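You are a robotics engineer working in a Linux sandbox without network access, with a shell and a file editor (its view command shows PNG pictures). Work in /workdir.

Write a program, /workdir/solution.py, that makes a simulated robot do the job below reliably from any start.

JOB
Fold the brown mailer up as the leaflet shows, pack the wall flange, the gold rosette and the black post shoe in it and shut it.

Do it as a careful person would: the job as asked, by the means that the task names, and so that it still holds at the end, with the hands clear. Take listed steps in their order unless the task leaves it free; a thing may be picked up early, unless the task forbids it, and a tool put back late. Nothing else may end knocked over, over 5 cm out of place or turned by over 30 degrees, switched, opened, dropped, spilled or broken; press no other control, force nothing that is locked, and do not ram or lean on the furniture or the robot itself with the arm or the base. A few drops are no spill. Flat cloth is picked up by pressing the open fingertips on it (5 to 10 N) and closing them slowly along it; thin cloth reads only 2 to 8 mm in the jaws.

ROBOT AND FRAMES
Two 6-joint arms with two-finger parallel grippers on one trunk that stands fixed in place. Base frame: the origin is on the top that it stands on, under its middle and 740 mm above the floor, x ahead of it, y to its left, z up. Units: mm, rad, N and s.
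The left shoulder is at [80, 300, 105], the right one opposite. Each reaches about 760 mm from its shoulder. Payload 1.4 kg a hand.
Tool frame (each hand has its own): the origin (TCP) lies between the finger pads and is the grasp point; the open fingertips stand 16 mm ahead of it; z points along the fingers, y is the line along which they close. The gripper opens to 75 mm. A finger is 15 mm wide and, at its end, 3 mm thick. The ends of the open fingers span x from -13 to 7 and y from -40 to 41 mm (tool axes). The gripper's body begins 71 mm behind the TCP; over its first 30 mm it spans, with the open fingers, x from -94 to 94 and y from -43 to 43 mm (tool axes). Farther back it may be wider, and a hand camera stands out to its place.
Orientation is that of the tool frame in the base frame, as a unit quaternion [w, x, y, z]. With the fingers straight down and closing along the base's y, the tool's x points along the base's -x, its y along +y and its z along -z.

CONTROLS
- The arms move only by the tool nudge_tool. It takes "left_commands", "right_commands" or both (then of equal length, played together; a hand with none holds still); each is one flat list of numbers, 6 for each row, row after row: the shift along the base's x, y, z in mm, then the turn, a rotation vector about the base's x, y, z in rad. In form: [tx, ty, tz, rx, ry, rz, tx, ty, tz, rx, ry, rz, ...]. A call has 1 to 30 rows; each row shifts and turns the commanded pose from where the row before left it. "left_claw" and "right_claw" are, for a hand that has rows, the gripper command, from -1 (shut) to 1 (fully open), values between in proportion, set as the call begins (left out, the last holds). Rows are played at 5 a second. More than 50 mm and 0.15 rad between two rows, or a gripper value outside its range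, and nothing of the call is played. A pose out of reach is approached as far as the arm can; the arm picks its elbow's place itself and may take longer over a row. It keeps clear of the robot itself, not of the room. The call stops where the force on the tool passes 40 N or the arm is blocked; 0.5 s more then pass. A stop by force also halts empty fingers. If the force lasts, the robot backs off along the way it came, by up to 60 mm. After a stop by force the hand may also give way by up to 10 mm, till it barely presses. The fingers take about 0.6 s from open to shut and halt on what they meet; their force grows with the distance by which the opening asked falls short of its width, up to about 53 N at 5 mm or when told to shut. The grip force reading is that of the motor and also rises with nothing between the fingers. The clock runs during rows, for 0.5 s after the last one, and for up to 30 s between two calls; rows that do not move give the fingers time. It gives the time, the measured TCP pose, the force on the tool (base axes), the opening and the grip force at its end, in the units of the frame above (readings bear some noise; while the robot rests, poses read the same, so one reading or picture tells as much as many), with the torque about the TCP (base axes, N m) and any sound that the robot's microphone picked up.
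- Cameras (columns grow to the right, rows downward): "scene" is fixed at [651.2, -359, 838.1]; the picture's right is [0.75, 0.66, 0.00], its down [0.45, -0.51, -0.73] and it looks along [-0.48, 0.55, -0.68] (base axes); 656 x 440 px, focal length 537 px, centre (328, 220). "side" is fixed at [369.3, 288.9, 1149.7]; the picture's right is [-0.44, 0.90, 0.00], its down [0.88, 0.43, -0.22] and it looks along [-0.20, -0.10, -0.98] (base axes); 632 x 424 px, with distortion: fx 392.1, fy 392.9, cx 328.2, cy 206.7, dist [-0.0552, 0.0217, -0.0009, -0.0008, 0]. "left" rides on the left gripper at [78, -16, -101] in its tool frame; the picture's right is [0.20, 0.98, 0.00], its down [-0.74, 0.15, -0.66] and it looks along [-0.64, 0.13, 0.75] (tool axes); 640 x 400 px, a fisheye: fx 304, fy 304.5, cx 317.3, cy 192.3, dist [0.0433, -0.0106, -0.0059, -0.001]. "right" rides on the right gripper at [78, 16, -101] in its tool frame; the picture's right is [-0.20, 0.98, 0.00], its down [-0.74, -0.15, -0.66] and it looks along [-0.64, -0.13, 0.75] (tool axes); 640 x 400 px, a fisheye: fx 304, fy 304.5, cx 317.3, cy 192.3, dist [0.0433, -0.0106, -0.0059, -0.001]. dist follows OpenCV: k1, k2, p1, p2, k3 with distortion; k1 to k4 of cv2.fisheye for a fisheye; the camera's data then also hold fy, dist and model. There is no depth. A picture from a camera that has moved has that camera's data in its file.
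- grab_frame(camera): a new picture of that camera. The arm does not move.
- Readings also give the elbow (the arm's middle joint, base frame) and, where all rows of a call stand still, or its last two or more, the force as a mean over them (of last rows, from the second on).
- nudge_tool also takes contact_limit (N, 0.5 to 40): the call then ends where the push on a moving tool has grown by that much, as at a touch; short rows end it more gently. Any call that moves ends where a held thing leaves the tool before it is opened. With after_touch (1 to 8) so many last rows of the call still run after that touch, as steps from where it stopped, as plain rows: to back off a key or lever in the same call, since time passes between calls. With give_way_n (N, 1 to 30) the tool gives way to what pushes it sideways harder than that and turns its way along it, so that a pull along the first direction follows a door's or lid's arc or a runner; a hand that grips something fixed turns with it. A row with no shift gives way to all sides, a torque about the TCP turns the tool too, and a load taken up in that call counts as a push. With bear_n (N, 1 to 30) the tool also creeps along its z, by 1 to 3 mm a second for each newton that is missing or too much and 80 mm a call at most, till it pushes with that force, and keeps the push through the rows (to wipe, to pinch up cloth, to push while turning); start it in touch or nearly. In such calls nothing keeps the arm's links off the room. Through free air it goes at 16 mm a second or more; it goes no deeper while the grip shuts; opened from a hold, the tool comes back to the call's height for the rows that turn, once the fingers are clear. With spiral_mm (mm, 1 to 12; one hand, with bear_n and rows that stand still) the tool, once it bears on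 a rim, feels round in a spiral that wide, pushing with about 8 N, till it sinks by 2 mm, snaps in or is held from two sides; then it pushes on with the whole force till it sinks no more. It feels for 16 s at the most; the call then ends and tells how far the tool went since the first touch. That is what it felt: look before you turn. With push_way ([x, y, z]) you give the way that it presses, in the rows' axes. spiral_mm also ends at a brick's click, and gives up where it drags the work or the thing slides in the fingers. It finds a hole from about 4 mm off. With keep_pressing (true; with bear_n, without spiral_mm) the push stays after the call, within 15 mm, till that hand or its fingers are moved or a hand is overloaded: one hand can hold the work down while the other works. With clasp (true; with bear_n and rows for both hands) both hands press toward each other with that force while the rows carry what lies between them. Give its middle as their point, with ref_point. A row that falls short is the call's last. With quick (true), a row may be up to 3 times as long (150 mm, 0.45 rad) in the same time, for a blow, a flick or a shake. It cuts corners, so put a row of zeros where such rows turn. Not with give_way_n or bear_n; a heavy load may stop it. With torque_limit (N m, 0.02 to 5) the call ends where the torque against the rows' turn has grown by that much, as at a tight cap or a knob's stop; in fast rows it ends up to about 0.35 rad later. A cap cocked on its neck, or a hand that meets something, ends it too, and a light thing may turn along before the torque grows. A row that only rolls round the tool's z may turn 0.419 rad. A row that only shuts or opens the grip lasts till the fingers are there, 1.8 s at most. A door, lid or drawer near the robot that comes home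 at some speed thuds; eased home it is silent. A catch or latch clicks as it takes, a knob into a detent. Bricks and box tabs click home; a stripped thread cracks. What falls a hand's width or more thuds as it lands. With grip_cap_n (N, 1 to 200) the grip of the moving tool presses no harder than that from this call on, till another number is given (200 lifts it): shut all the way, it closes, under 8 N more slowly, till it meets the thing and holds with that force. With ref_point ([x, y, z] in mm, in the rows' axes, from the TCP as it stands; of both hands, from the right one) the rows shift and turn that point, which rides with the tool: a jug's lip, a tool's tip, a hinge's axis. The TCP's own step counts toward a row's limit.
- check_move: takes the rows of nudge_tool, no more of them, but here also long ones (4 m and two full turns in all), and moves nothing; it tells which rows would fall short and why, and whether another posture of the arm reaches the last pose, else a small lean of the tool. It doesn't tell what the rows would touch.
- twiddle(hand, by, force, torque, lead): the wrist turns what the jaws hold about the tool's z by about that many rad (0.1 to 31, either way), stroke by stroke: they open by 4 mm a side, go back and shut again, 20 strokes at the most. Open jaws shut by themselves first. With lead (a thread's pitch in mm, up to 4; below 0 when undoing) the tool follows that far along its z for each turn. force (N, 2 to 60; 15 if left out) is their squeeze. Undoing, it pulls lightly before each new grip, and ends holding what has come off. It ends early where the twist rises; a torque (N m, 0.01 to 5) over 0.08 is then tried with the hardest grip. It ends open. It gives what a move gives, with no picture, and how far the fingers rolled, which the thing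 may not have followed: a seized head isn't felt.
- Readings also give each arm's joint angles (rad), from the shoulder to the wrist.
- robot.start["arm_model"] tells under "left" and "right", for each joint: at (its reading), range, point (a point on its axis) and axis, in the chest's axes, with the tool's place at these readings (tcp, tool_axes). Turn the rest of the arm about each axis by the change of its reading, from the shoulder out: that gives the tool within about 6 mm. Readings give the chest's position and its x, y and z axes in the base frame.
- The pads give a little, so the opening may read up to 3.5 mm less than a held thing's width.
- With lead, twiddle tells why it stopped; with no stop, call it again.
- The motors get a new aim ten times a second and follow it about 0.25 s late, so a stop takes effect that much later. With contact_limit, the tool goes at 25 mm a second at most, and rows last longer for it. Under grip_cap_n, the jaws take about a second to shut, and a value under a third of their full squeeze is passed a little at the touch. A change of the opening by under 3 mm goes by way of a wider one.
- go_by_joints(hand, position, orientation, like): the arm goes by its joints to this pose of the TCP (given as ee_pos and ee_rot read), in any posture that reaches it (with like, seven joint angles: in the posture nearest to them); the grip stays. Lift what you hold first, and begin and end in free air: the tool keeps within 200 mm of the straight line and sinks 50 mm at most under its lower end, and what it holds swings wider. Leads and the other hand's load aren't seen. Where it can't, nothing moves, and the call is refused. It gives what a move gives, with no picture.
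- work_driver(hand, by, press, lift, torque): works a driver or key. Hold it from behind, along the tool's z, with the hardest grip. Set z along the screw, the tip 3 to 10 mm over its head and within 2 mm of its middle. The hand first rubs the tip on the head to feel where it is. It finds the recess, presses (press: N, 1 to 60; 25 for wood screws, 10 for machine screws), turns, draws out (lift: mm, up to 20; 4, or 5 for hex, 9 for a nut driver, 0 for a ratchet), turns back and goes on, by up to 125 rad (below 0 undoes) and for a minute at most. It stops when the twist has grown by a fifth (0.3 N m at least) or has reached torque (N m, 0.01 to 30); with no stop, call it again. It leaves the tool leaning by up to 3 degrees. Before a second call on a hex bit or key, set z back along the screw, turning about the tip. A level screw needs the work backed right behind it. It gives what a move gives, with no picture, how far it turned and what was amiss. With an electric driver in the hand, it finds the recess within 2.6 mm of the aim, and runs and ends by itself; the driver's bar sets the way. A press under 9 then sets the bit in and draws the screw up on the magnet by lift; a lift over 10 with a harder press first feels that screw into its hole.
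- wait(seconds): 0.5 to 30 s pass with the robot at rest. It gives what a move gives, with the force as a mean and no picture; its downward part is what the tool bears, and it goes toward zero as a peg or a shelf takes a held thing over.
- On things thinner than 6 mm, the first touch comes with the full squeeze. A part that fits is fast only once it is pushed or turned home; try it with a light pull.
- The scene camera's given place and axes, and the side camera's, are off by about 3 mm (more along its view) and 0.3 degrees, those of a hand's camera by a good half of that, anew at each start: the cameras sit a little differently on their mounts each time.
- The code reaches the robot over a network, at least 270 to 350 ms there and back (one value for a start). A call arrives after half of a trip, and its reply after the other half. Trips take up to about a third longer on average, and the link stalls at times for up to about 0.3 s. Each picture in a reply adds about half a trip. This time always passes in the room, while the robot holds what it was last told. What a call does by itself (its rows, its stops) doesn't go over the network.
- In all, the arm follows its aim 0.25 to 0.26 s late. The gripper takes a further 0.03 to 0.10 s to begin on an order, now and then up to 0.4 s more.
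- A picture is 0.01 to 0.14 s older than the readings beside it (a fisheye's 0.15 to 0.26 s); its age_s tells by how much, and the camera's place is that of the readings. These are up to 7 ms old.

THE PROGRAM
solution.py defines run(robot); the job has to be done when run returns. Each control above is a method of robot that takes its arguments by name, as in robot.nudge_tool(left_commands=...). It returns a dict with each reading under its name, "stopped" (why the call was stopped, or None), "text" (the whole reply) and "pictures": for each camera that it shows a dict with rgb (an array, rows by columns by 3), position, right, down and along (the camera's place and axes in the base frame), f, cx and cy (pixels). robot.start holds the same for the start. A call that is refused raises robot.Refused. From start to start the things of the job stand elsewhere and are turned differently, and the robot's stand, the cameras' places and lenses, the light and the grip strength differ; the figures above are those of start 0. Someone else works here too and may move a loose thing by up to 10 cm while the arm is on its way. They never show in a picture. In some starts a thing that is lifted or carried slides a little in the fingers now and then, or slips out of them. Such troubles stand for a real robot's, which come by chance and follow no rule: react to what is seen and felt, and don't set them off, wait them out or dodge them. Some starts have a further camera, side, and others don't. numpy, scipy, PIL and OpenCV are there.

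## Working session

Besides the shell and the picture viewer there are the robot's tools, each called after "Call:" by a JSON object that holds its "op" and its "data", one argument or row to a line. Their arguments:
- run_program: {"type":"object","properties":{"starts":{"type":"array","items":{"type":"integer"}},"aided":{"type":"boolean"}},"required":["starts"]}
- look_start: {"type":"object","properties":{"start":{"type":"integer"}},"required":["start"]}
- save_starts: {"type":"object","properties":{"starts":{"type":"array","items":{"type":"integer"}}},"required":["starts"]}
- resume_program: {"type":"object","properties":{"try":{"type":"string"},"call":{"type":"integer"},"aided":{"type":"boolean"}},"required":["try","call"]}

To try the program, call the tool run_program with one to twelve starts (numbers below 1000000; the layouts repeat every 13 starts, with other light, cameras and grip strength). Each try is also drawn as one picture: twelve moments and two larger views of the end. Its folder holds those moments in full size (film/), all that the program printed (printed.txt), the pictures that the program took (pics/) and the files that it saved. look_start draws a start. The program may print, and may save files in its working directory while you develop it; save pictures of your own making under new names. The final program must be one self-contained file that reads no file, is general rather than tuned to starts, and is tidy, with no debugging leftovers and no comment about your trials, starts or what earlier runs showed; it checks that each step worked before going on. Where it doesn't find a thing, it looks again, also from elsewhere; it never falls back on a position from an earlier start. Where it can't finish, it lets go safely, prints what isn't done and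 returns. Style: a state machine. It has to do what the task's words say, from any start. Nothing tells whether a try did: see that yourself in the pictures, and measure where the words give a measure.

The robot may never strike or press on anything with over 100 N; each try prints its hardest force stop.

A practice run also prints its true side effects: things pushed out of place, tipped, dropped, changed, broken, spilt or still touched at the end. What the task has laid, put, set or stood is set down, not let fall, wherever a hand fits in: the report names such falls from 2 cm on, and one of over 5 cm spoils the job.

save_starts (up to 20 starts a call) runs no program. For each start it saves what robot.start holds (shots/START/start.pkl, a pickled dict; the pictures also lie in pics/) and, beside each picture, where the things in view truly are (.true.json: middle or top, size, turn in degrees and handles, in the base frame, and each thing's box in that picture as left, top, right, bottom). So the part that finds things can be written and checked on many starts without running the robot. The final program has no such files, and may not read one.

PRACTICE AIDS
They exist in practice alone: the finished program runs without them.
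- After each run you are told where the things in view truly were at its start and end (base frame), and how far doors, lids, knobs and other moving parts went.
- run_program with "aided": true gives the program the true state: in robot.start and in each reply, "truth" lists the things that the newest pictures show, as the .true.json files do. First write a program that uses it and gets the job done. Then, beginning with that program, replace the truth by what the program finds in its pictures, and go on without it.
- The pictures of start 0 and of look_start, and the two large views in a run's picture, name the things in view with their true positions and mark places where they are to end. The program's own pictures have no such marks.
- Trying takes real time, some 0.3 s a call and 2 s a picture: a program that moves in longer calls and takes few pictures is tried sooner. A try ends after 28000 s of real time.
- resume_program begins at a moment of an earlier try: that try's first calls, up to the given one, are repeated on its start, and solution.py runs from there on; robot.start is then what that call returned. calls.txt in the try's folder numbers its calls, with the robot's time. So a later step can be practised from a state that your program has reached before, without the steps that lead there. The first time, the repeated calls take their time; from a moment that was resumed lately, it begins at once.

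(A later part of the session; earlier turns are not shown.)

```bash
cd /workdir; cat src/m4_plan.py src/m5_body.py
```

```text
# ------------------------------------------------------------------------------------ planning

AMPLE = 25.0        # a margin (mm) beyond which more is no better
JOINT_EFFORT = vec(3, 3, 3, 2, 2, 1)
BASE_X = (40.0, 292.0)          # the mailer's base is kept within this, well on the table


@dataclass
class World:
    """What is known of the things of the job."""
    place: np.ndarray = None                    # the mailer's x, y and yaw
    angles: dict = field(default_factory=lambda: dict.fromkeys(HINGES, 0.0))
    board: np.ndarray = None                    # the board's pose, if it has been seen
    parts: dict = field(default_factory=dict)   # the middle of each part's underside, as last seen
    free_x: tuple = (-190.0, 436.0)             # no leaflet stands between these

    @property
    def pose(self):
        return on_table(self.place)

    def holds(self, points):
        """Whether points are over the inside of the mailer."""
        return (np.abs(carry(inverse(self.pose), points)[..., :2]) < (88, 55)).all(-1)

    def spots(self, centre, reach, others):
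        """Spots round centre on which a part may stand beside these others: on the table, on the board or in the mailer."""
        spots = centre * (1, 1, 0) + grid(*[np.arange(-half, half + 1, 6) for half in np.broadcast_to(reach, 2)], [0])
        on_board = self.board is None or block_gap(spots, self.board, BOARD / 2) < 0
        spots[:, 2] = np.where(self.holds(spots), CARD, BOARD[2] * on_board)
        for name in others:
            spots = spots[norm((spots - self.parts[name])[:, :2]) > 38]
        return spots

    def having(self, changes):
        return {**self.angles, **changes}

    def room_gap(self, points, board=True):
        """The gap between points and the things round the free middle of the table."""
        x, z = points[..., 0], points[..., 2]
        gap = 0.85 * (np.minimum(self.free_x[1] - x, x - self.free_x[0]) + 0.55 * z)
        if board:
            gap = np.minimum(gap, z - 33 if self.board is None else block_gap(points, self.board, BOARD * (0.5, 0.5, 2.2)))
        return gap

    def head_room(self, places, angles):
        """How far the raised parts of the mailer, folded like this, are from everything at each of these places."""
        points = card_points(angles)
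        points = carry(on_table(places), points[points[:, 2] > min(12, points[:, 2].max() - 1)])
        x, y, z = points[..., 0], points[..., 1], points[0, :, 2]
        pole = np.hypot(x, y) - np.interp(z, (48, 55, 85, 95), (48, 36, 36, 20))
        arms = np.hypot(x - 55, np.abs(y) - 300) - np.interp(z, (58, 75), (45, 62))
        return np.minimum.reduce([pole, arms, self.room_gap(points) + 5]).min(-1)

    def standing_room(self, places):
        """How freely the mailer stands at each of these places."""
        support = np.vstack([PANELS["base"].outline, (0, 56 + 50 * (self.angles["back"] < 30))])
        base = carry(on_table(places), np.c_[support, np.zeros(5)])[..., 0]
        return np.minimum.reduce([self.head_room(places, self.angles),
                                  self.room_gap(carry(on_table(places), card_points(self.angles))).min(-1) + 5,
                                  np.minimum(BASE_X[1] - base, base - BASE_X[0]).min(-1) + AMPLE])


@dataclass
class Stroke:
    """One hand's way of doing its share of a step: the key poses, in the mailer's axes."""
    hand: str
    poses: np.ndarray
    merit: float            # the margin to the card and the table, less what speaks against this way
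    how: dict


def stroke(hand, keys, touched=(), penalty=0.0, **how):
    """keys: the hand's pose, its opening and the hinge angles at some moments of the stroke."""
    gap = AMPLE
    for pose, opening, angles in keys:
        centres, radii = hand_spheres(hand, opening)
        centres, n = carry(pose, centres), 2 * len(FINGER)
        gap = min(gap, 12 + 2 * card_gap(angles, centres[:n], radii[:n], touched),
                  8 + card_gap(angles, centres[n:], radii[n:]), 12 + 2 * (centres[:, 2] - radii).min())
    return Stroke(hand, np.array([key[0] for key in keys]), gap - penalty, how)


@dataclass
class Step:
    """Something to be done to the mailer: run(job, *strokes) does it, with one stroke out of each role."""
    name: str
    run: callable
    roles: list
    sweep: list             # hinge angles that the mailer goes through
    worth: float = 0.0
    outcome: dict = None    # the hinge angles with which the mailer must then get on to the station
    station: tuple = None


class Planner:
    def __init__(self, arms, world):
        self.arms, self.world = arms, world
        self.shunned = []       # hands and last poses of strokes that have failed

    def margins(self, way, places):
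        """The arm's least margin over a stroke at each place, and its guarded points where that is above zero."""
        margin = np.full(len(places), -99.0)
        poses = on_table(places)[:, None] @ way.poses
        q, slack = backward(way.hand, poses)
        near = np.flatnonzero(np.minimum(slack, joint_margin(q)).min(-1) > -4)
        q, slack = self.arms[way.hand].solve(poses[near])
        links = forward(way.hand, q)
        if "press" in way.how:
            q = q + joint_torques(links, -np.outer(way.how["press"], EZ), links.pose[..., :3, 3]) / STIFFNESS
            links, slack = forward(way.hand, q), np.minimum(slack, joint_margin(q))
        points = guarded_points(way.hand, links)
        margin[near] = np.minimum.reduce([3 * slack, body_gap(way.hand, links),
                                          self.world.room_gap(points, "part" not in way.how).min(-1) + 10]).min(-1)
        for hand, pose in self.shunned:
            if hand == way.hand:
                alike = norm((poses[:, -1] - pose)[:, :3].reshape(-1, 12) * np.tile((150, 150, 150, 1), 3)) < 35
                margin[alike] = np.minimum(margin[alike], AMPLE) - 8
        return margin, dict(zip(near, points.astype(np.float32)))

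    def rate(self, roles, places):
        """For each place of the mailer, the best score and the strokes that reach it: a worker's, then a holder's."""
        scores, points, ways = [], [], []
        for role in roles:
            ways.append([way for way in role if way.merit > 0])
            rated = [self.margins(way, places) for way in ways[-1]]
            points.append([p for _, p in rated])
            scores.append(np.array([np.minimum(np.minimum(m, AMPLE), way.merit) + 0.1 * way.merit + 0.02 * np.minimum(m, 60)
                                    for way, (m, _) in zip(ways[-1], rated)]).reshape(-1, len(places)))
        best, chosen = np.zeros(len(places)), [None] * len(places)
        if not all(ways):
            return best, chosen
        for i in np.flatnonzero(np.min([score.max(0) for score in scores], 0) > 0):
            ranks = [[k for k in np.argsort(-score[:, i]) if score[k, i] > 0] for score in scores]
            for k in ranks[0][:12]:
                own = scores[0][k, i]
                if own <= best[i]:
                    break
                if len(roles) == 1:
                    best[i], chosen[i] = own, [ways[0][k]]
                    continue
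                helpers = [m for m in ranks[1] if ways[1][m].hand != ways[0][k].hand][:30]
                if helpers:
                    worker, holders = points[0][k][i], np.array([points[1][m][i][-1:] for m in helpers])
                    uncrossed = SIGN[ways[0][k].hand] * (worker[..., 0, 1] - holders[..., 0, 1]) - 50
                    apart = np.minimum(arms_gap(worker, holders) + 12, uncrossed).min(-1)
                    team = np.minimum(np.minimum(own, scores[1][helpers, i]), apart) + 0.01 * np.minimum(apart, 80)
                    if team.max() > best[i]:
                        best[i], chosen[i] = team.max(), [ways[0][k], ways[1][helpers[team.argmax()]]]
        return best, chosen

    def choose(self, steps, slide=True):
        """The best of these steps at the best place: the step, its strokes and the slides that lead there."""
        floor = Floor(self, sliding_holds(self.world) if slide else [])
        cells = np.argwhere((floor.effort < 1e5) & ((floor.room > 5) | (floor.effort == 0)))
        best, onward = (-np.inf, None, None, []), {}
        for step in steps:
            effort = floor.effort + (155 if step.station is None else 45) * (floor.effort > 0)
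            if step.station is not None:
                key = tuple(step.outcome.values())
                if key not in onward:
                    later = replace(self.world, angles=step.outcome)
                    onward[key] = np.minimum(Floor(Planner(self.arms, later), sliding_holds(later), step.station).effort, 250)
                effort = effort + onward[key]
            effort = effort[tuple(cells.T)]
            for batch in np.split(np.argsort(effort), range(1, len(cells), 150)):
                batch = batch[22 + step.worth - 0.08 * effort[batch] > best[0]]
                if not len(batch):
                    break
                places = floor.grid[tuple(cells[batch].T)]
                room = np.min([self.world.head_room(places, angles) for angles in step.sweep], 0)
                batch, places, room = batch[room > 3], places[room > 3], room[room > 3]
                if len(batch):
                    scores, chosen = self.rate(step.roles, places)
                    scores = np.minimum(scores, room + 10)
                    values = np.where(scores > 5, np.minimum(scores, 20 + scores / 15) + step.worth - 0.08 * effort[batch], -np.inf)
                    if values.max() > best[0]:
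                        best = (values.max(), step, chosen[values.argmax()], floor.legs(tuple(cells[batch[values.argmax()]])))
        return best[1:]

    def way_to(self, station):
        """The slides that bring the mailer as near to a station as there is room for; none if it is about there."""
        def distance(places):
            off = places - station
            return norm(np.stack([off[..., 0], 0.6 * off[..., 1], 2 * wrap(off[..., 2])], -1))

        floor = Floor(self, sliding_holds(self.world))
        cost = distance(floor.grid) + 0.05 * floor.effort + 4 * np.maximum(15 - floor.room, 0) + 10 * (floor.effort > 0)
        cell = np.unravel_index(cost.argmin(), cost.shape)
        legs = floor.legs(cell)
        if legs and distance(floor.grid[cell]) < 20 and self.world.standing_room(vec(*station)[None])[0] > 12:
            legs[-1] = (legs[-1][0], np.vstack([legs[-1][1], station]))
        return legs

    def free_margin(self, hand, q, card=True):
        """The margin of the arm at these joint angles to everything that it should not touch."""
        arm, other = self.arms[hand], self.arms[OTHER[hand]]
        read = forward(hand, q)
        centres, radii = arm_spheres(hand, arm.links(q), arm.opening, arm.loaded)
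        gaps = [3 * joint_margin(q) + 5, body_gap(hand, read) + 5,
                arms_gap(guarded_points(hand, read), guarded_points(other.hand, forward(other.hand, other.q))) + 5,
                (self.world.room_gap(centres) - radii).min(-1), (centres[..., 2] - radii).min(-1) - 15]
        if card and self.world.place is not None:
            local = (centres - self.world.pose[:3, 3]) @ self.world.pose[:3, :3]
            gaps.append(card_gap(self.world.angles, local, radii) - 8)
        return np.minimum.reduce(gaps)

    def vantage(self, hand, mount, points, unlike=(), steep=25):
        """A pose of the hand from which its camera, at mount, has a good view of points, unlike those at other joint angles."""
        arm, rng = self.arms[hand], np.random.default_rng(len(unlike))
        heading, slope, roll = np.radians(rng.uniform((0, steep, -70), (360, 85, 70), (6000, 3))).T
        axes = rotation(EZ, heading) @ rotation(EX, -np.pi / 2 - slope) @ rotation(EZ, roll)
        eye = points.mean(0) + rng.normal(0, 35, (6000, 3)) - rng.uniform(220, 420, (6000, 1)) * axes[..., 2]
        cameras = frame(axes @ rotation(EX, -0.25), eye)
        q, margin = arm.solve(cameras @ inverse(mount))
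        q, cameras = (values[(margin > 6) & (np.abs(q[:, 0]) < 1.4)] for values in (q, cameras))
        local = carry(inverse(cameras), points)
        side, up = np.degrees(np.arctan2(local[..., :2], local[..., 2:])).T
        value = ((np.abs(side) < 52) & (up > -34) & (up < 8)).mean(0) * (300 / norm(local).mean(-1)) ** 0.5
        value = value * np.minimum(0.2 - cameras[:, 2, 2], 1) - 0.015 * norm((q - arm.q) * JOINT_EFFORT)
        if len(unlike):
            value += 0.25 * np.minimum(norm(q[:, None] - np.array(unlike)).min(-1), 1.5)
        for batch in np.array_split(np.argsort(-value), len(value) // 60 + 1):
            free = batch[self.free_margin(hand, q[batch]) > 18] if len(batch) else []
            if len(free):
                return arm.links(q[free[0]]).pose
        return None

    def route(self, hand, goal):
        """Joint angles to pass through on a free way to goal."""
        start = self.arms[hand].q
        ends = np.minimum(self.free_margin(hand, np.array([start, goal])) - 2, AMPLE)

        def rating(stops):
            legs = np.concatenate([along(a, b, np.arange(1, 15) / 14) for a, b in zip(stops, stops[1:])], -2)
            travelled = np.cumsum(norm(np.diff(legs, axis=-2, prepend=start + 0 * legs[..., :1, :]) * JOINT_EFFORT), -1)
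            wanted = np.minimum(np.minimum(ends[0] + 30 * travelled, ends[1] + 30 * (travelled[..., -1:] - travelled)), 18)
            return np.minimum((self.free_margin(hand, legs) - wanted).min(-1), 0) - travelled[..., -1]

        rng = np.random.default_rng(0)
        best, stops = rating([start, goal]), []
        direct = norm((goal - start) * JOINT_EFFORT)
        for spread in (0.15, 0.3, 0.5, 0.2, 0.1):
            if best > -1.3 * direct - 1.5:
                break
            centre = stops or [start + (goal - start) / 3, goal - (goal - start) / 3]
            vias = [c + rng.normal(0, spread, (120, 6)) for c in centre]
            ratings = rating([start + 0 * vias[0], *vias, goal + 0 * vias[0]])
            if ratings.max() > best:
                best, stops = ratings.max(), [via[ratings.argmax()] for via in vias]
        return stops + [goal]


class Floor:
    """The places to which the mailer can be slid by the given holds, and the effort of getting there from origin."""
    REGRIP = 14.0

    def __init__(self, planner, holds, origin=None):
        world = planner.world
        spans = ((100, 270, 18), (-330, 330, 33), (0, 0, 0))
        axes = [now + step * np.arange(min(np.ceil((low - now) / step), 0), max((high - now) // step, 0) + 1)
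                for now, (low, high, step) in zip(world.place[:2], spans)] + [world.place[2] + 12.0 * np.arange(30)]
        self.grid = np.stack(np.meshgrid(*axes, indexing="ij"), -1)
        self.holds = [hold for hold in holds if hold.merit > 0]
        places = self.grid.reshape(-1, 3)
        self.room = world.standing_room(places).reshape(self.grid.shape[:3])
        off = self.grid - (world.place if origin is None else origin)
        off = norm(off[..., :2]) + np.abs(wrap(off[..., 2])) + (0 if origin is None else 100 * (self.room < 5))
        self.start = np.unravel_index(off.argmin(), off.shape)
        free = np.flatnonzero(self.room > min(4, self.room[self.start] - 1))
        margin = np.full((len(self.holds), len(places)), -99.0)
        for row, hold in zip(margin, self.holds):
            row[free] = np.minimum(planner.margins(hold, places[free])[0], hold.merit + 8)
        margin = margin.reshape(-1, *self.room.shape)
        self.toll = np.where(margin > 3, 0.4 * np.maximum(20 - margin, 0) + 0.3 * np.maximum(15 - self.room, 0), 1e6)
        self.moves = [(m, norm(vec(*m) * (0.5, 0.9, 1))) for m in itertools.product((-1, 0, 1), repeat=3) if any(m)]
        self.cost = np.full(margin.shape, 1e6)
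        self.effort = np.full(self.room.shape, 1e6)
        self.effort[self.start] = 0
        for _ in range(120):
            cost = np.minimum(self.cost, self.effort + self.REGRIP + 3 * self.toll)
            padded = np.pad(np.pad(cost, ((0, 0), (1, 1), (1, 1), (0, 0)), constant_values=1e6), ((0, 0),) * 3 + ((1, 1),), "wrap")
            for (i, j, k), length in self.moves:
                beside = padded[:, 1 + i:, 1 + j:, 1 + k:][:, :cost.shape[1], :cost.shape[2], :cost.shape[3]]
                cost = np.minimum(cost, beside + length + self.toll)
            if not self.holds or (cost >= self.cost).all():
                break
            self.cost, self.effort = cost, np.minimum(self.effort, cost.min(0))

    def legs(self, goal):
        """The holds, each with its list of places, that take the mailer to the grid's cell goal."""
        legs, cell = [], goal
        while cell != self.start:
            h = self.cost[(slice(None), *cell)].argmin()
            cost, path = self.cost[h], [cell]
            while cost[cell] < self.effort[cell] + self.REGRIP + 3 * self.toll[h][cell] - 1e-6:
                cells = [((cell[0] + i, cell[1] + j, (cell[2] + k) % cost.shape[2]), length) for (i, j, k), length in self.moves
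                         if 0 <= cell[0] + i < cost.shape[0] and 0 <= cell[1] + j < cost.shape[1]]
                cell = min(cells, key=lambda c: cost[c[0]] + c[1])[0]
                path.insert(0, cell)
            legs.insert(0, (self.holds[h], np.array([self.grid[c] for c in path])))
        return legs


# -------------------------------------------------------------------------------------- motion

MOST_LEAD = vec(5, 5, 4, 2.2, 1.6, 0.5) * 1000 / STIFFNESS      # about 10 N at the fingertips


@dataclass
class Push:
    """A pose to be kept while the hand pushes with a force, at a point given in its own axes."""
    pose: np.ndarray
    force: np.ndarray
    at: tuple = (0, 0, 0)


class Body:
    """Moves the arms through true poses and keeps their readings."""

    def __init__(self, robot, world):
        self.robot = robot
        self.arms = {hand: Arm(hand) for hand in HANDS}
        self.planner = Planner(self.arms, world)
        self.reply = None
        self.clicks = 0
        self.read(robot.start)
        for arm in self.arms.values():
            arm.aim = arm.q

    def read(self, reply):
        self.reply = reply
        self.clicks += str(reply.get("heard")).count("click")
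        for hand, arm in self.arms.items():
            w, x, y, z = reply[hand + "_ee_rot"]
            tcp = frame(Rotation.from_quat([x, y, z, w]).as_matrix(), reply[hand + "_ee_pos"])
            arm.q = backward(hand, tcp @ TCP_TO_TIPS)[0]
            arm.opening = reply[hand + "_gripper_width"]
            arm.force = np.array(reply[hand + "_ft_force"])

    def wait(self, seconds):
        self.read(self.robot.wait(seconds=seconds))

    def aim_for(self, hand, target):
        """The soft joints push as hard as their aim lies beyond where they are."""
        pose = target.pose if isinstance(target, Push) else target
        q, margin = self.arms[hand].solve(pose)
        if margin < -4:
            raise Setback("a pose is out of reach")
        if isinstance(target, Push):
            links = self.arms[hand].links(q)
            q = q + joint_torques(links, target.force, carry(pose, np.array([target.at]))[0]) / STIFFNESS
        return np.clip(q, JOINT_LOW + 0.003, JOINT_HIGH - 0.003)

    def play(self, aims, openings=None, step=45.0, **options):
        """Take the arms through lists of joint angles; tells whether they got through.

        The controller also stops where something leaves the fingers; unless they are loaded, that is no reason to."""
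        count = max(len(path) for path in aims.values())
        paths = {h: np.array([self.arms[h].aim, *path] + [path[-1]] * (count - len(path))) for h, path in aims.items()}
        rows = {h: [path[0]] for h, path in paths.items()}
        for i in range(count):
            for parts in itertools.count(1):
                legs = {h: along(path[i], path[i + 1], np.arange(parts + 1) / parts) for h, path in paths.items()}
                steps = np.vstack([self.commands(h, leg) for h, leg in legs.items()])
                if norm(steps[:, :3]).max() < step and norm(steps[:, 3:]).max() < 0.14 * min(1, 0.3 + step / 45):
                    break
            for h, leg in legs.items():
                rows[h] += list(leg[1:])
        for first in range(0, len(rows[next(iter(rows))]) - 1, 30):
            call = dict(options)
            for h, path in rows.items():
                part = np.array(path[first:first + 31])
                call[h + "_commands"] = self.commands(h, part).ravel().tolist()
                self.arms[h].aim = part[-1]
                if openings and h in openings:
                    call[h + "_claw"] = float(np.clip(openings[h] / 37.5 - 1, -1, 1))
            self.read(self.robot.nudge_tool(**call))
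            stopped = self.reply["stopped"]
            if stopped:
                row = re.search(r"row (\d+)", stopped)
                rest = {h: [arm.aim] for h, arm in self.arms.items() if norm(arm.aim - arm.q) > 0.03}
                for arm in self.arms.values():
                    arm.aim = arm.q
                if any(self.arms[h].loaded for h in aims) or "left the tool" not in stopped or not row:
                    return False
                rest.update({h: path[min(first + int(row[1]), len(path) - 1):] for h, path in rows.items()})
                return self.play(rest, None, step, **options)
            if any("out of reach" in key for key in self.reply):
                return False
        return True

    @staticmethod
    def commands(hand, q):
        tcp = forward(hand, q).pose @ inverse(TCP_TO_TIPS)
        spin = rotvec(tcp[1:, :3, :3] @ np.swapaxes(tcp[:-1, :3, :3], 1, 2))
        return np.hstack([np.diff(tcp[:, :3, 3], axis=0), spin])

    def move_both(self, targets, openings=None, **options):
        aims = {hand: [self.aim_for(hand, t) for t in path] for hand, path in targets.items()}
        if not self.play(aims, openings, **options):
            raise Setback("a move was stopped")

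    def move(self, hand, *targets, opening=None, **options):
        self.move_both({hand: targets}, None if opening is None else {hand: opening}, **options)

    def insist(self, paths, tries=3):
        """Take the hands through poses against card that resists: the aims go on by as much as the hands fall short."""
        leads = {hand: np.zeros(6) for hand in paths}
        for poses in zip(*paths.values()):
            goals = {hand: self.aim_for(hand, pose) for hand, pose in zip(paths, poses)}
            for _ in range(tries):
                if not self.play({hand: [np.clip(goal + leads[hand], JOINT_LOW + 0.003, JOINT_HIGH - 0.003)] * 2
                                  for hand, goal in goals.items()}, step=10):
                    raise Setback("a move was stopped")
                for hand, goal in goals.items():
                    leads[hand] = np.clip(leads[hand] + 1.2 * (goal - self.arms[hand].q), -MOST_LEAD, MOST_LEAD)
                if all(norm((self.arms[hand].pose - pose)[:3, 3]) < 2.5 for hand, pose in zip(paths, poses)):
                    break

    def grip(self, openings, force=60):
        """Set the fingers of the hands named and give them time; returns nothing, the arms hold the openings."""
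        self.play({hand: [self.arms[hand].aim] * 3 for hand in openings}, openings, grip_cap_n=force)

    def squeeze(self, hand, force=60):
        """Shut the fingers on what is between them, and once more if the motor does not take up the force."""
        self.grip({hand: 0}, force)
        if self.reply[hand + "_grip_force"] < 0.6 * min(force, 45):
            self.grip({hand: self.arms[hand].opening + 4}, force)
            self.grip({hand: 0}, force)

    def touch_down(self, hand, pose):
        """Lower the fingertips lightly onto what is expected at pose; returns how much higher they came to rest."""
        self.move(hand, raised(pose, 8), raised(pose, -7), step=12)
        return self.arms[hand].pose[2, 3] - pose[2, 3] - 0.5

    def travel(self, hand, pose, opening=None):
        """Go round whatever is in the way to a pose in free air."""
        arm, goal = self.arms[hand], self.aim_for(hand, pose)
        if not self.play({hand: self.planner.route(hand, goal)}, None if opening is None else {hand: opening}):
            raise Setback("the arm was stopped on its way")
        if np.abs(arm.q - goal).max() > 0.022:       # an earlier stop has shifted the aim
            arm.aim = arm.q
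            self.play({hand: [goal]})

    def can_reach(self, hand, targets):
        """Asks the controller whether it would take the arm through these targets."""
        aims = np.array([self.arms[hand].aim] + [self.aim_for(hand, target) for target in targets])
        return "fall short" not in self.robot.check_move(**{hand + "_commands": self.commands(hand, aims).ravel().tolist()})["text"]

    def park(self, hand):
        heading = vec(cos(28), SIGN[hand] * sin(28), 0)
        rest = hand_at(vec(60, 300 * SIGN[hand], 150) + 300 * heading, EZ, -heading, 25)
        if norm(self.arms[hand].pose[:3, 3] - rest[:3, 3]) > 40:
            self.travel(hand, rest)
```

```bash
cd /workdir; sed -n 1,370p src/m6_ops.py
```

```text
# ------------------------------------------------------------------------------- folding steps

LID_STATION = (130, 0, -90)         # where the back wall is best raised
MAIN_STATION = (225, 0, -90)        # and where both hands reach all of the mailer
UPRIGHT = 93.0      # where a long wall stops, with its ears on the base
FLAP_LENGTH = {"front": 70.5, "back ear": 52.0, "front ear": 52.0, "inner": 69.0}
FLAP_SPOTS = {"front": (-78, -45, 45, 78), "back ear": (0,), "inner": (0,)}     # along the hinge


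def backed(pose, distance):
    """The hand drawn back along its fingers."""
    return pose @ shift((0, 0, -distance))


def raised(pose, height):
    return shift(height * EZ) @ pose


def flap_angle(angles, name):
    """The slope of a flap that lies on the table; an inner wall hangs on three creases."""
    if kind(name) == "inner":
        return sum(angles[part, name[1]] for part in ("outer", "top", "inner"))
    return angles[name]


def approach(job, way, opening):
    """Take the hand to where a stroke begins and look at the mailer once more from there."""
    body, hand, planned = job.body, way.hand, job.world.pose @ way.poses
    job.latest = (hand, planned[-1])
    job.undo.append(partial(withdraw, job, hand))
    body.travel(hand, planned[0], opening)
    job.eyes.confirm(hand)
    poses = job.world.pose @ way.poses
    moved = norm((poses - planned)[:, :3, 3]).max()
    if moved > 25:
        raise Setback("the mailer is not where it was")
    if moved > 6:
        body.move(hand, poses[0])
    if not body.can_reach(hand, [Push(pose, -press * EZ) for pose, press in zip(poses, way.how.get("press", [0] * 30))]):
        raise Setback("the stroke is out of reach")
    return poses


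def withdraw(job, hand):
    """Let go of the card and get clear of it by the freest of a few short ways."""
    body, arm = job.body, job.body.arms[hand]
    if body.planner.free_margin(hand, arm.q) < 10:
        body.move(hand, arm.pose)
        if not arm.loaded:
            body.grip({hand: max(arm.opening + 12, 30)})
        pose = arm.pose
        outward = (pose - job.world.pose)[:3, 3] * (1, 1, 0)
        back, outward = -pose[:3, 2], outward / norm(outward)
        paths = [shift(np.outer((15, 30, 50), way / norm(way))) @ pose for way in (back, EZ, back + EZ, outward + EZ, outward + back)]
        body.move(hand, *max(paths, key=lambda path: body.planner.free_margin(hand, arm.solve(path)[0]).sum()), step=20)


def prise_step(world, name):
    """One fingertip presses on the crease, the other nips the flap's edge, and the hand rolls over."""
    panel, span = PANELS[name], FLAP_LENGTH[kind(name)] * cos(flap_angle(world.angles, name))
    opening = min(75.0, span + 10)
    inset = max(opening - span - 5, 1)
    ways = []
    for hand, spot, side, tilt, roll in itertools.product(HANDS, FLAP_SPOTS[kind(name)], (1, -1), (0, 15, 30), (46, 40, 34)):
        pivot = panel.hinge + spot * panel.axis - inset * panel.out + CARD / 2 * EZ
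        level = hand_at(pivot + opening / 2 * panel.out, EZ, side * panel.axis, tilt)
        keys = [(raised(level, 45), opening, world.angles)]
        keys += [(turn(panel.axis, a, pivot) @ level, opening, world.having({name: world.angles[name] + a})) for a in (0, roll)]
        ways.append(stroke(hand, keys, (name, panel.parent, "base"), (46 - roll) / 2 + tilt / 8, press=(0, 25, 25),
                           name=name, level=level, pivot=pivot, opening=opening, span=span, roll=roll))
    return Step(f"prise up the {kind(name)}", prise, [ways], [world.having({name: a}) for a in (20, 50)],
                -12 * (flap_angle(world.angles, name) > 12))


def prise(job, way):
    name, level, pivot, opening, span = (way.how[key] for key in ("name", "level", "pivot", "opening", "span"))
    approach(job, way, opening)
    body, arm, box, panel, hand = job.body, job.body.arms[way.hand], job.world.pose, PANELS[name], way.hand
    inward = -np.sign(level[:3, 1] @ panel.out)
    force = -25 * EZ - 2 * box[:3, :3] @ panel.out
    down = turn(panel.axis, -2.2, pivot) @ level
    down = raised(down, body.touch_down(hand, box @ down))
    body.move(hand, Push(box @ down, force, 0.45 * inward * opening * EY), step=12)
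    down = shift((span / 2 - 2 - (down[:3, 3] - panel.hinge) @ panel.out) * panel.out) @ down
    body.move(hand, *[Push(box @ down, force, 0.45 * inward * span * EY)] * 4, opening=span - 4, grip_cap_n=25)
    body.grip({hand: 0}, 16)
    if arm.opening < span - 12:
        body.move(hand, box @ down, box @ raised(down, 30), opening=opening)
        raise Setback("the fingertip missed the flap's edge")
    pivot = down[:3, 3] - span / 2 * panel.out
    rolled = [box @ turn(panel.axis, a, pivot) @ down for a in np.linspace(6, way.how["roll"] + 2, 8)]
    body.play({hand: [body.aim_for(hand, Push(pose, share * force, inward * span / 2 * EY))
                      for pose, share in zip(rolled, np.linspace(1, 0.55, 8))]})
    body.wait(4)
    body.move(hand, *[Push(rolled[-1], -12 * EZ, inward * span / 2 * EY)] * 2, rolled[-1], opening=span + 10, grip_cap_n=60)
    body.move(hand, backed(rolled[-1], 15), raised(backed(rolled[-1], 30), 25))
    job.world.angles[name] = set_after(job.world.angles[name] + way.how["roll"])


def hold_on(name, point, heading, side):
    """The hand on the flat blank with a point of a panel between its pads and its wrist off along heading."""
    panel = PANELS[name]
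    up = cos(heading) * panel.out + sin(heading) * panel.axis
    return hand_at(panel.hinge + point[0] * panel.out + point[1] * panel.axis, up, side * cross(up, EZ))


def clasping(hand, name, hold, states, opening=24.0, approach=45.0, touched=(), penalty=0.0, **how):
    """A stroke in which the hand takes a panel between its pads and leads it through these hinge angles."""
    poses = [unfold(angles)[name] @ hold for angles in states]
    keys = [(backed(poses[0], approach), opening, states[0]), (poses[0], opening, states[0])]
    keys += [(pose, 3.0, angles) for pose, angles in zip(poses[1:], states[1:])]
    return stroke(hand, keys, (name, *touched), penalty, name=name, hold=hold, opening=opening, approach=approach, **how)


def flap_holds(name, overlap):
    """Ways to hold a flap that stands up from the table, with how far the hand is tilted."""
    depth = FLAP_LENGTH[kind(name)] - overlap
    return [(hold_on(name, (depth, spot), 0, side) @ turn(EY, -tilt), tilt)
            for spot in FLAP_SPOTS[kind(name)] for side in (1, -1) for tilt in (0, 15, 30)]


def crease_step(world, name, rest):
    """Take a raised flap between the pads and bend it so far that it springs back to rest, or part of that way."""
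    panel, length, slope = PANELS[name], FLAP_LENGTH[kind(name)], world.angles[name]
    ways = []
    for (askew, penalty), part in itertools.product(((0, 0), (14, 0), (26, 0), (36, 3), (45, 10)), (False, True)):
        first, last = slope + askew, 108 if part else held_for(rest)
        overlap = min(26, (length * sin(slope) - 6) / sin(first))
        if not 42 < first < 100 or overlap < 8 or (part and slope > 52):
            continue
        opening = overlap * np.tan(np.radians(askew)) + 19
        edge = [length * (cos(a) * panel.out + sin(a) * EZ) for a in (slope, first)]
        inward = cos(first) * EZ - sin(first) * panel.out
        offset = shift(edge[0] - edge[1] + (opening / 2 - 9) * inward)
        states = [world.having({name: a}) for a in (first, (first + last) / 2, last)]
        for hand, (hold, tilt) in itertools.product(HANDS, flap_holds(name, overlap)):
            poses = [unfold(angles)[name] @ hold for angles in states]
            keys = [(backed(offset @ poses[0], 40), opening, world.angles), (offset @ poses[0], opening, world.angles)]
            keys += [(pose, CARD, angles) for pose, angles in zip(poses, states)]
            ways.append(stroke(hand, keys, (name,), penalty + 7 * part + tilt / 8, name=name, hold=hold,
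                               opening=opening, first=first, last=last))
    return Step(f"fold the {kind(name)}", crease, [ways], [world.having({name: a}) for a in (slope, 60, 100, 140)], 2)


def crease(job, way):
    body, world, hand = job.body, job.world, way.hand
    name, hold, last = way.how["name"], way.how["hold"], way.how["last"]
    astride, goal = approach(job, way, way.how["opening"])[1:3]
    body.move(hand, astride, step=20)
    body.grip({hand: 0}, 15)
    body.move(hand, *blend(astride, goal, 4), opening=0, grip_cap_n=60)
    check_pads(job, hand, CARD)
    world.angles[name] = way.how["first"]
    lead(job, hand, name, hold, {name: last}, press=8 if name == "front" else 3.5)
    body.wait(5)
    lead(job, hand, name, hold, {name: set_after(last)})
    let_go(job, hand)


def pinch(job, hand, thickness, force=60):
    """Close the pads, lightly at first."""
    job.body.grip({hand: 0}, 15)
    job.body.squeeze(hand, force)
    check_pads(job, hand, thickness)


def check_pads(job, hand, thickness):
    if abs(job.body.arms[hand].opening + 0.7 - thickness) > 1.0 + thickness / 6:
        let_go(job, hand, 25 + thickness)
        raise Setback("the card is not between the pads")


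def lead(job, hand, name, hold, goal, press=0.0, **options):
    """Lead the held panel to other hinge angles."""
    world = job.world
    steps = int(max(abs(goal[k] - world.angles[k]) for k in goal) // 8) + 1
    states = [world.having({k: world.angles[k] + (a - world.angles[k]) * (i + 1) / steps for k, a in goal.items()})
              for i in range(steps)]
    job.body.move(hand, *[Push(world.pose @ unfold(a)[name] @ hold, -press * EZ) for a in states], **options)
    world.angles.update(goal)


def let_go(job, hand, opening=26.0, distance=45.0):
    body = job.body
    body.grip({hand: opening})
    pose = body.arms[hand].pose
    body.move(hand, backed(pose, distance / 2), backed(pose, distance))


# ------------------------------------------------------------------------ holding and sliding

def wall_holds(world, s, **how):
    """Ways to take a finished side wall, three layers thick, from above."""
    ways = []
    for hand, y, camera, tilt in itertools.product(HANDS, (-15, 10), (-EY, EY), (0, 20, 35, 50)):
        pose = hand_at(vec(s * 95, y, 44), EZ, camera, tilt * -camera[1])
        keys = [(backed(pose, 45), 36, world.angles), (pose, 36, world.angles)]
        ways.append(stroke(hand, keys, side_wall(s), tilt / 20, opening=36.0, thickness=10.0, **how))
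    return ways


def sliding_holds(world):
    """Ways to take hold of something that stands up from the mailer, to slide it by.

    A flap is held a little farther folded than it stands, since any bending back takes set out of its crease."""
    angles, ways = world.angles, []
    for s in (1, -1):
        if is_locked(angles, s):
            ways += wall_holds(world, s)
    if ways:
        return ways
    for name in ["front"] + [("back ear", s) for s in (1, -1) if angles["back"] < 8]:
        if 55 < angles[name] < 105:
            ways += [clasping(hand, name, hold, [world.having({name: angles[name] + 4})], penalty=tilt / 8, thickness=CARD)
                     for hand in HANDS for hold, tilt in flap_holds(name, 26)]
    return ways


def take_hold(job, way):
    """Close the pads on an upright wall; returns the hand's pose in the mailer's axes."""
    body, world, hand = job.body, job.world, way.hand
    hold = approach(job, way, way.how["opening"])[-1]
    body.move(hand, hold, step=20)
    pinch(job, hand, way.how["thickness"], 40)
    pose = body.arms[hand].pose
    world.place[:2] += ((pose - hold)[:3, 3] @ hold[:3, 1]) * hold[:2, 1]
    return way.poses[-1]


def slide(path, job, way):
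    """Slide the mailer through the places of a path."""
    hold = take_hold(job, way)
    path = path.copy()
    path[:, 2] = np.unwrap(path[:, 2], period=360)
    path[1:-1] = (path[:-2] + 2 * path[1:-1] + path[2:]) / 4
    job.body.move(way.hand, *[Push(on_table(place) @ hold, -0.5 * EZ) for place in path[1:]], step=18)
    job.world.place = (path[-1] + (0, 0, wrap(path[-1, 2]) - path[-1, 2]))
    let_go(job, way.hand, way.how["opening"])


def pressing_ways(world, s):
    """Ways to pin the blank to the table with the open fingertips, on the flap of one side."""
    spots = [(("outer", s), 140)] + [(("inner", s), x) for x in (185, 215)]
    ways = []
    for hand, (name, x), heading, tilt in itertools.product(HANDS, spots, range(0, 360, 45), (0, 25)):
        if unfold(world.angles)[name][2, 2] > cos(4):
            pose = hand_at(vec(s * x, 0, CARD), EZ, vec(cos(heading), sin(heading), 0), tilt)
            keys = [(raised(pose, 60), 50, world.angles), (pose, 50, world.angles)]
            ways.append(stroke(hand, keys, [(part, s) for part in ("outer", "top", "inner")], tilt / 8, press=(0, 18)))
    return ways


def press_down(job, way):
    pose = approach(job, way, 50)[1]
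    job.body.move(way.hand, Push(raised(pose, job.body.touch_down(way.hand, pose)), -18 * EZ), step=15)


def lift_off(job, way):
    pose = job.body.arms[way.hand].pose
    job.body.move(way.hand, pose, raised(pose, 15), raised(pose, 60), step=20)


# --------------------------------------------------------------------------- ears and back wall

def front_ear_step(world, s, rest):
    """Take a front ear from above and swing it in, all the way or, where the wrist runs out, part of it."""
    name, ways = ("front ear", s), []
    first = world.angles[name]
    for hand, side, tilt, last in itertools.product(HANDS, (1, -1), (0, 8, 15, 30), (80, 100, held_for(rest))):
        part = last < 120
        if not (part and first > 25):
            hold = hold_on(name, (34, s * 10), s * (90 - tilt), side)
            states = [world.having({name: a}) for a in np.linspace(first, last, 5)]
            ways.append(clasping(hand, name, hold, states, penalty=5 * part + 2 * (last < 90), last=last, thickness=CARD))
    sweep = [world.having({name: a}) for a in (first, 45, 90)]
    return Step("fold in a front ear", fold_front_ear, [ways, pressing_ways(world, -s)], sweep, 2 * (first > 25))


def clasp(job, way):
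    """Close the pads on a panel as it stands; returns the hold in the panel's axes."""
    job.body.move(way.hand, approach(job, way, way.how["opening"])[1], step=20)
    pinch(job, way.hand, CARD)
    return way.how["hold"]


def fold_front_ear(job, way, holder):
    name, last = way.how["name"], way.how["last"]
    press_down(job, holder)
    hold = clasp(job, way)
    lead(job, way.hand, name, hold, {name: last})
    job.body.wait(5)
    lead(job, way.hand, name, hold, {name: set_after(last)})
    let_go(job, way.hand)
    lift_off(job, holder)


def back_wall_ways(world, sides, swings, spots, press):
    """Take a folded back ear from above. The hand swings the wall up by it until it leans clear of the lid;
    from there, pressing the ear down levers the wall upright while the ear turns between the pads.

    A spot on the ear is given by how far it is out from the wall and up from the wall's crease."""
    ways, first = [], world.angles["back"]
    for hand, s, side, lean, swing, (out, up) in itertools.product(HANDS, sides, (1, -1), (38, 44, 52), swings, spots):
        name, middle = ("back ear", s), min(first + swing, UPRIGHT)

        def key(back, leaning):
            angles = world.having({name: 90, "back": back})
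            return unfold(angles)[name] @ backed(hold_on(name, (out, s * (29.5 - up)), s * (leaning - back), side), -10), CARD, angles

        keys = [key(back, lean - middle + back) for back in np.linspace(first, middle, 3)]
        keys += [key(back, lean) for back in np.linspace(middle, UPRIGHT, 3)[1:]]
        keys[:1] = [(backed(keys[0][0], away), 24, keys[0][2]) for away in (50, 0)]
        if out * sin(middle) - up * cos(middle) > 13:
            ways.append(stroke(hand, keys, (name,), (UPRIGHT - middle) / 10, press=[0, 0, 8, 8, press, press], name=name,
                               hold=inverse(unfold(keys[-1][2])[name]) @ keys[-1][0], opening=24.0, lean=lean, swing=swing, up=up))
    return ways


def back_wall_step(world):
    sweep = [world.having({"back": a}) for a in (8, 30, 92)]
    return Step("raise the back wall", raise_back_wall, [back_wall_ways(world, (1, -1), (50, 60, 70), ((42, 24), (41, 35), (38, 46)), 14)], sweep)


def swing_back_wall(job, way):
    body, hand = job.body, way.hand
    clasp(job, way)
    poses = job.world.pose @ way.poses
    legs = [[Push(pose, -press * EZ) for pose in blend(a, b, 3)] for a, b, press in zip(poses[1:], poses[2:], way.how["press"][2:])]
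    body.move(hand, *legs[0], *legs[1])
    body.grip({hand: 0}, 16)
    body.move(hand, *legs[2], *legs[3], legs[3][-1], step=15)
    job.world.angles.update({way.how["name"]: 90, "back": UPRIGHT})


def raise_back_wall(job, way):
    swing_back_wall(job, way)
    job.body.wait(7)
    job.body.squeeze(way.hand)
    ease_back_wall(job, way)
    let_go(job, way.hand)


def ease_back_wall(job, way):
    """Lead the wall back to where it rests: let go, it would snap back and tip the mailer over."""
    lead(job, way.hand, way.how["name"], way.how["hold"], {"back": 47}, press=2)


# ---------------------------------------------------------------------------------- side walls

def side_hand(s, x, z, lean, tilt, opening):
    """The hand across a side wall with its inner fingertip at x, z; it leans out and tilts to the front."""
    up, across = vec(s * sin(lean), 0, cos(lean)), vec(s * cos(lean), 0, -sin(lean))
    return hand_at(vec(s * x, np.interp(x, (160, 220), (16, 38)), z) + opening / 2 * across, up, -EY, tilt)


def roll_in_step(world, s):
    """Scoop the flap up with shut fingers, open them across it and fold the inner wall down between them;
    then squeeze its tabs over the base and press them into their slots with the palm."""
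    upright, tilt = world.having({"back": 87}), 40
    scoop = world.angles["outer", s] < 25
    ways = []
    for hand, low, high, early in itertools.product(HANDS, (45, 30), (45, 35, 25), (0, 15, 30) if scoop else (0,)):
        # (x, z, lean, tilt, opening) of the hand; (outer wall, inner wall's slope) that go with it
        course = [((268, 50, low, early, 0), (0, 20)), ((252, 6, low, early, 0), (0, 20)),
                  ((233, 7, low, early, 0), (0, 20)), ((222, 42, low, early, 0), (4, 42)),
                  ((199, 78, (low + high) / 2, (early + tilt) / 2, 0), (17, 62)), ((162, 99, high, tilt, 0), (40, 86)),
                  ((118, 108, high, tilt, 68), (66, 108))]
        if not scoop:
```

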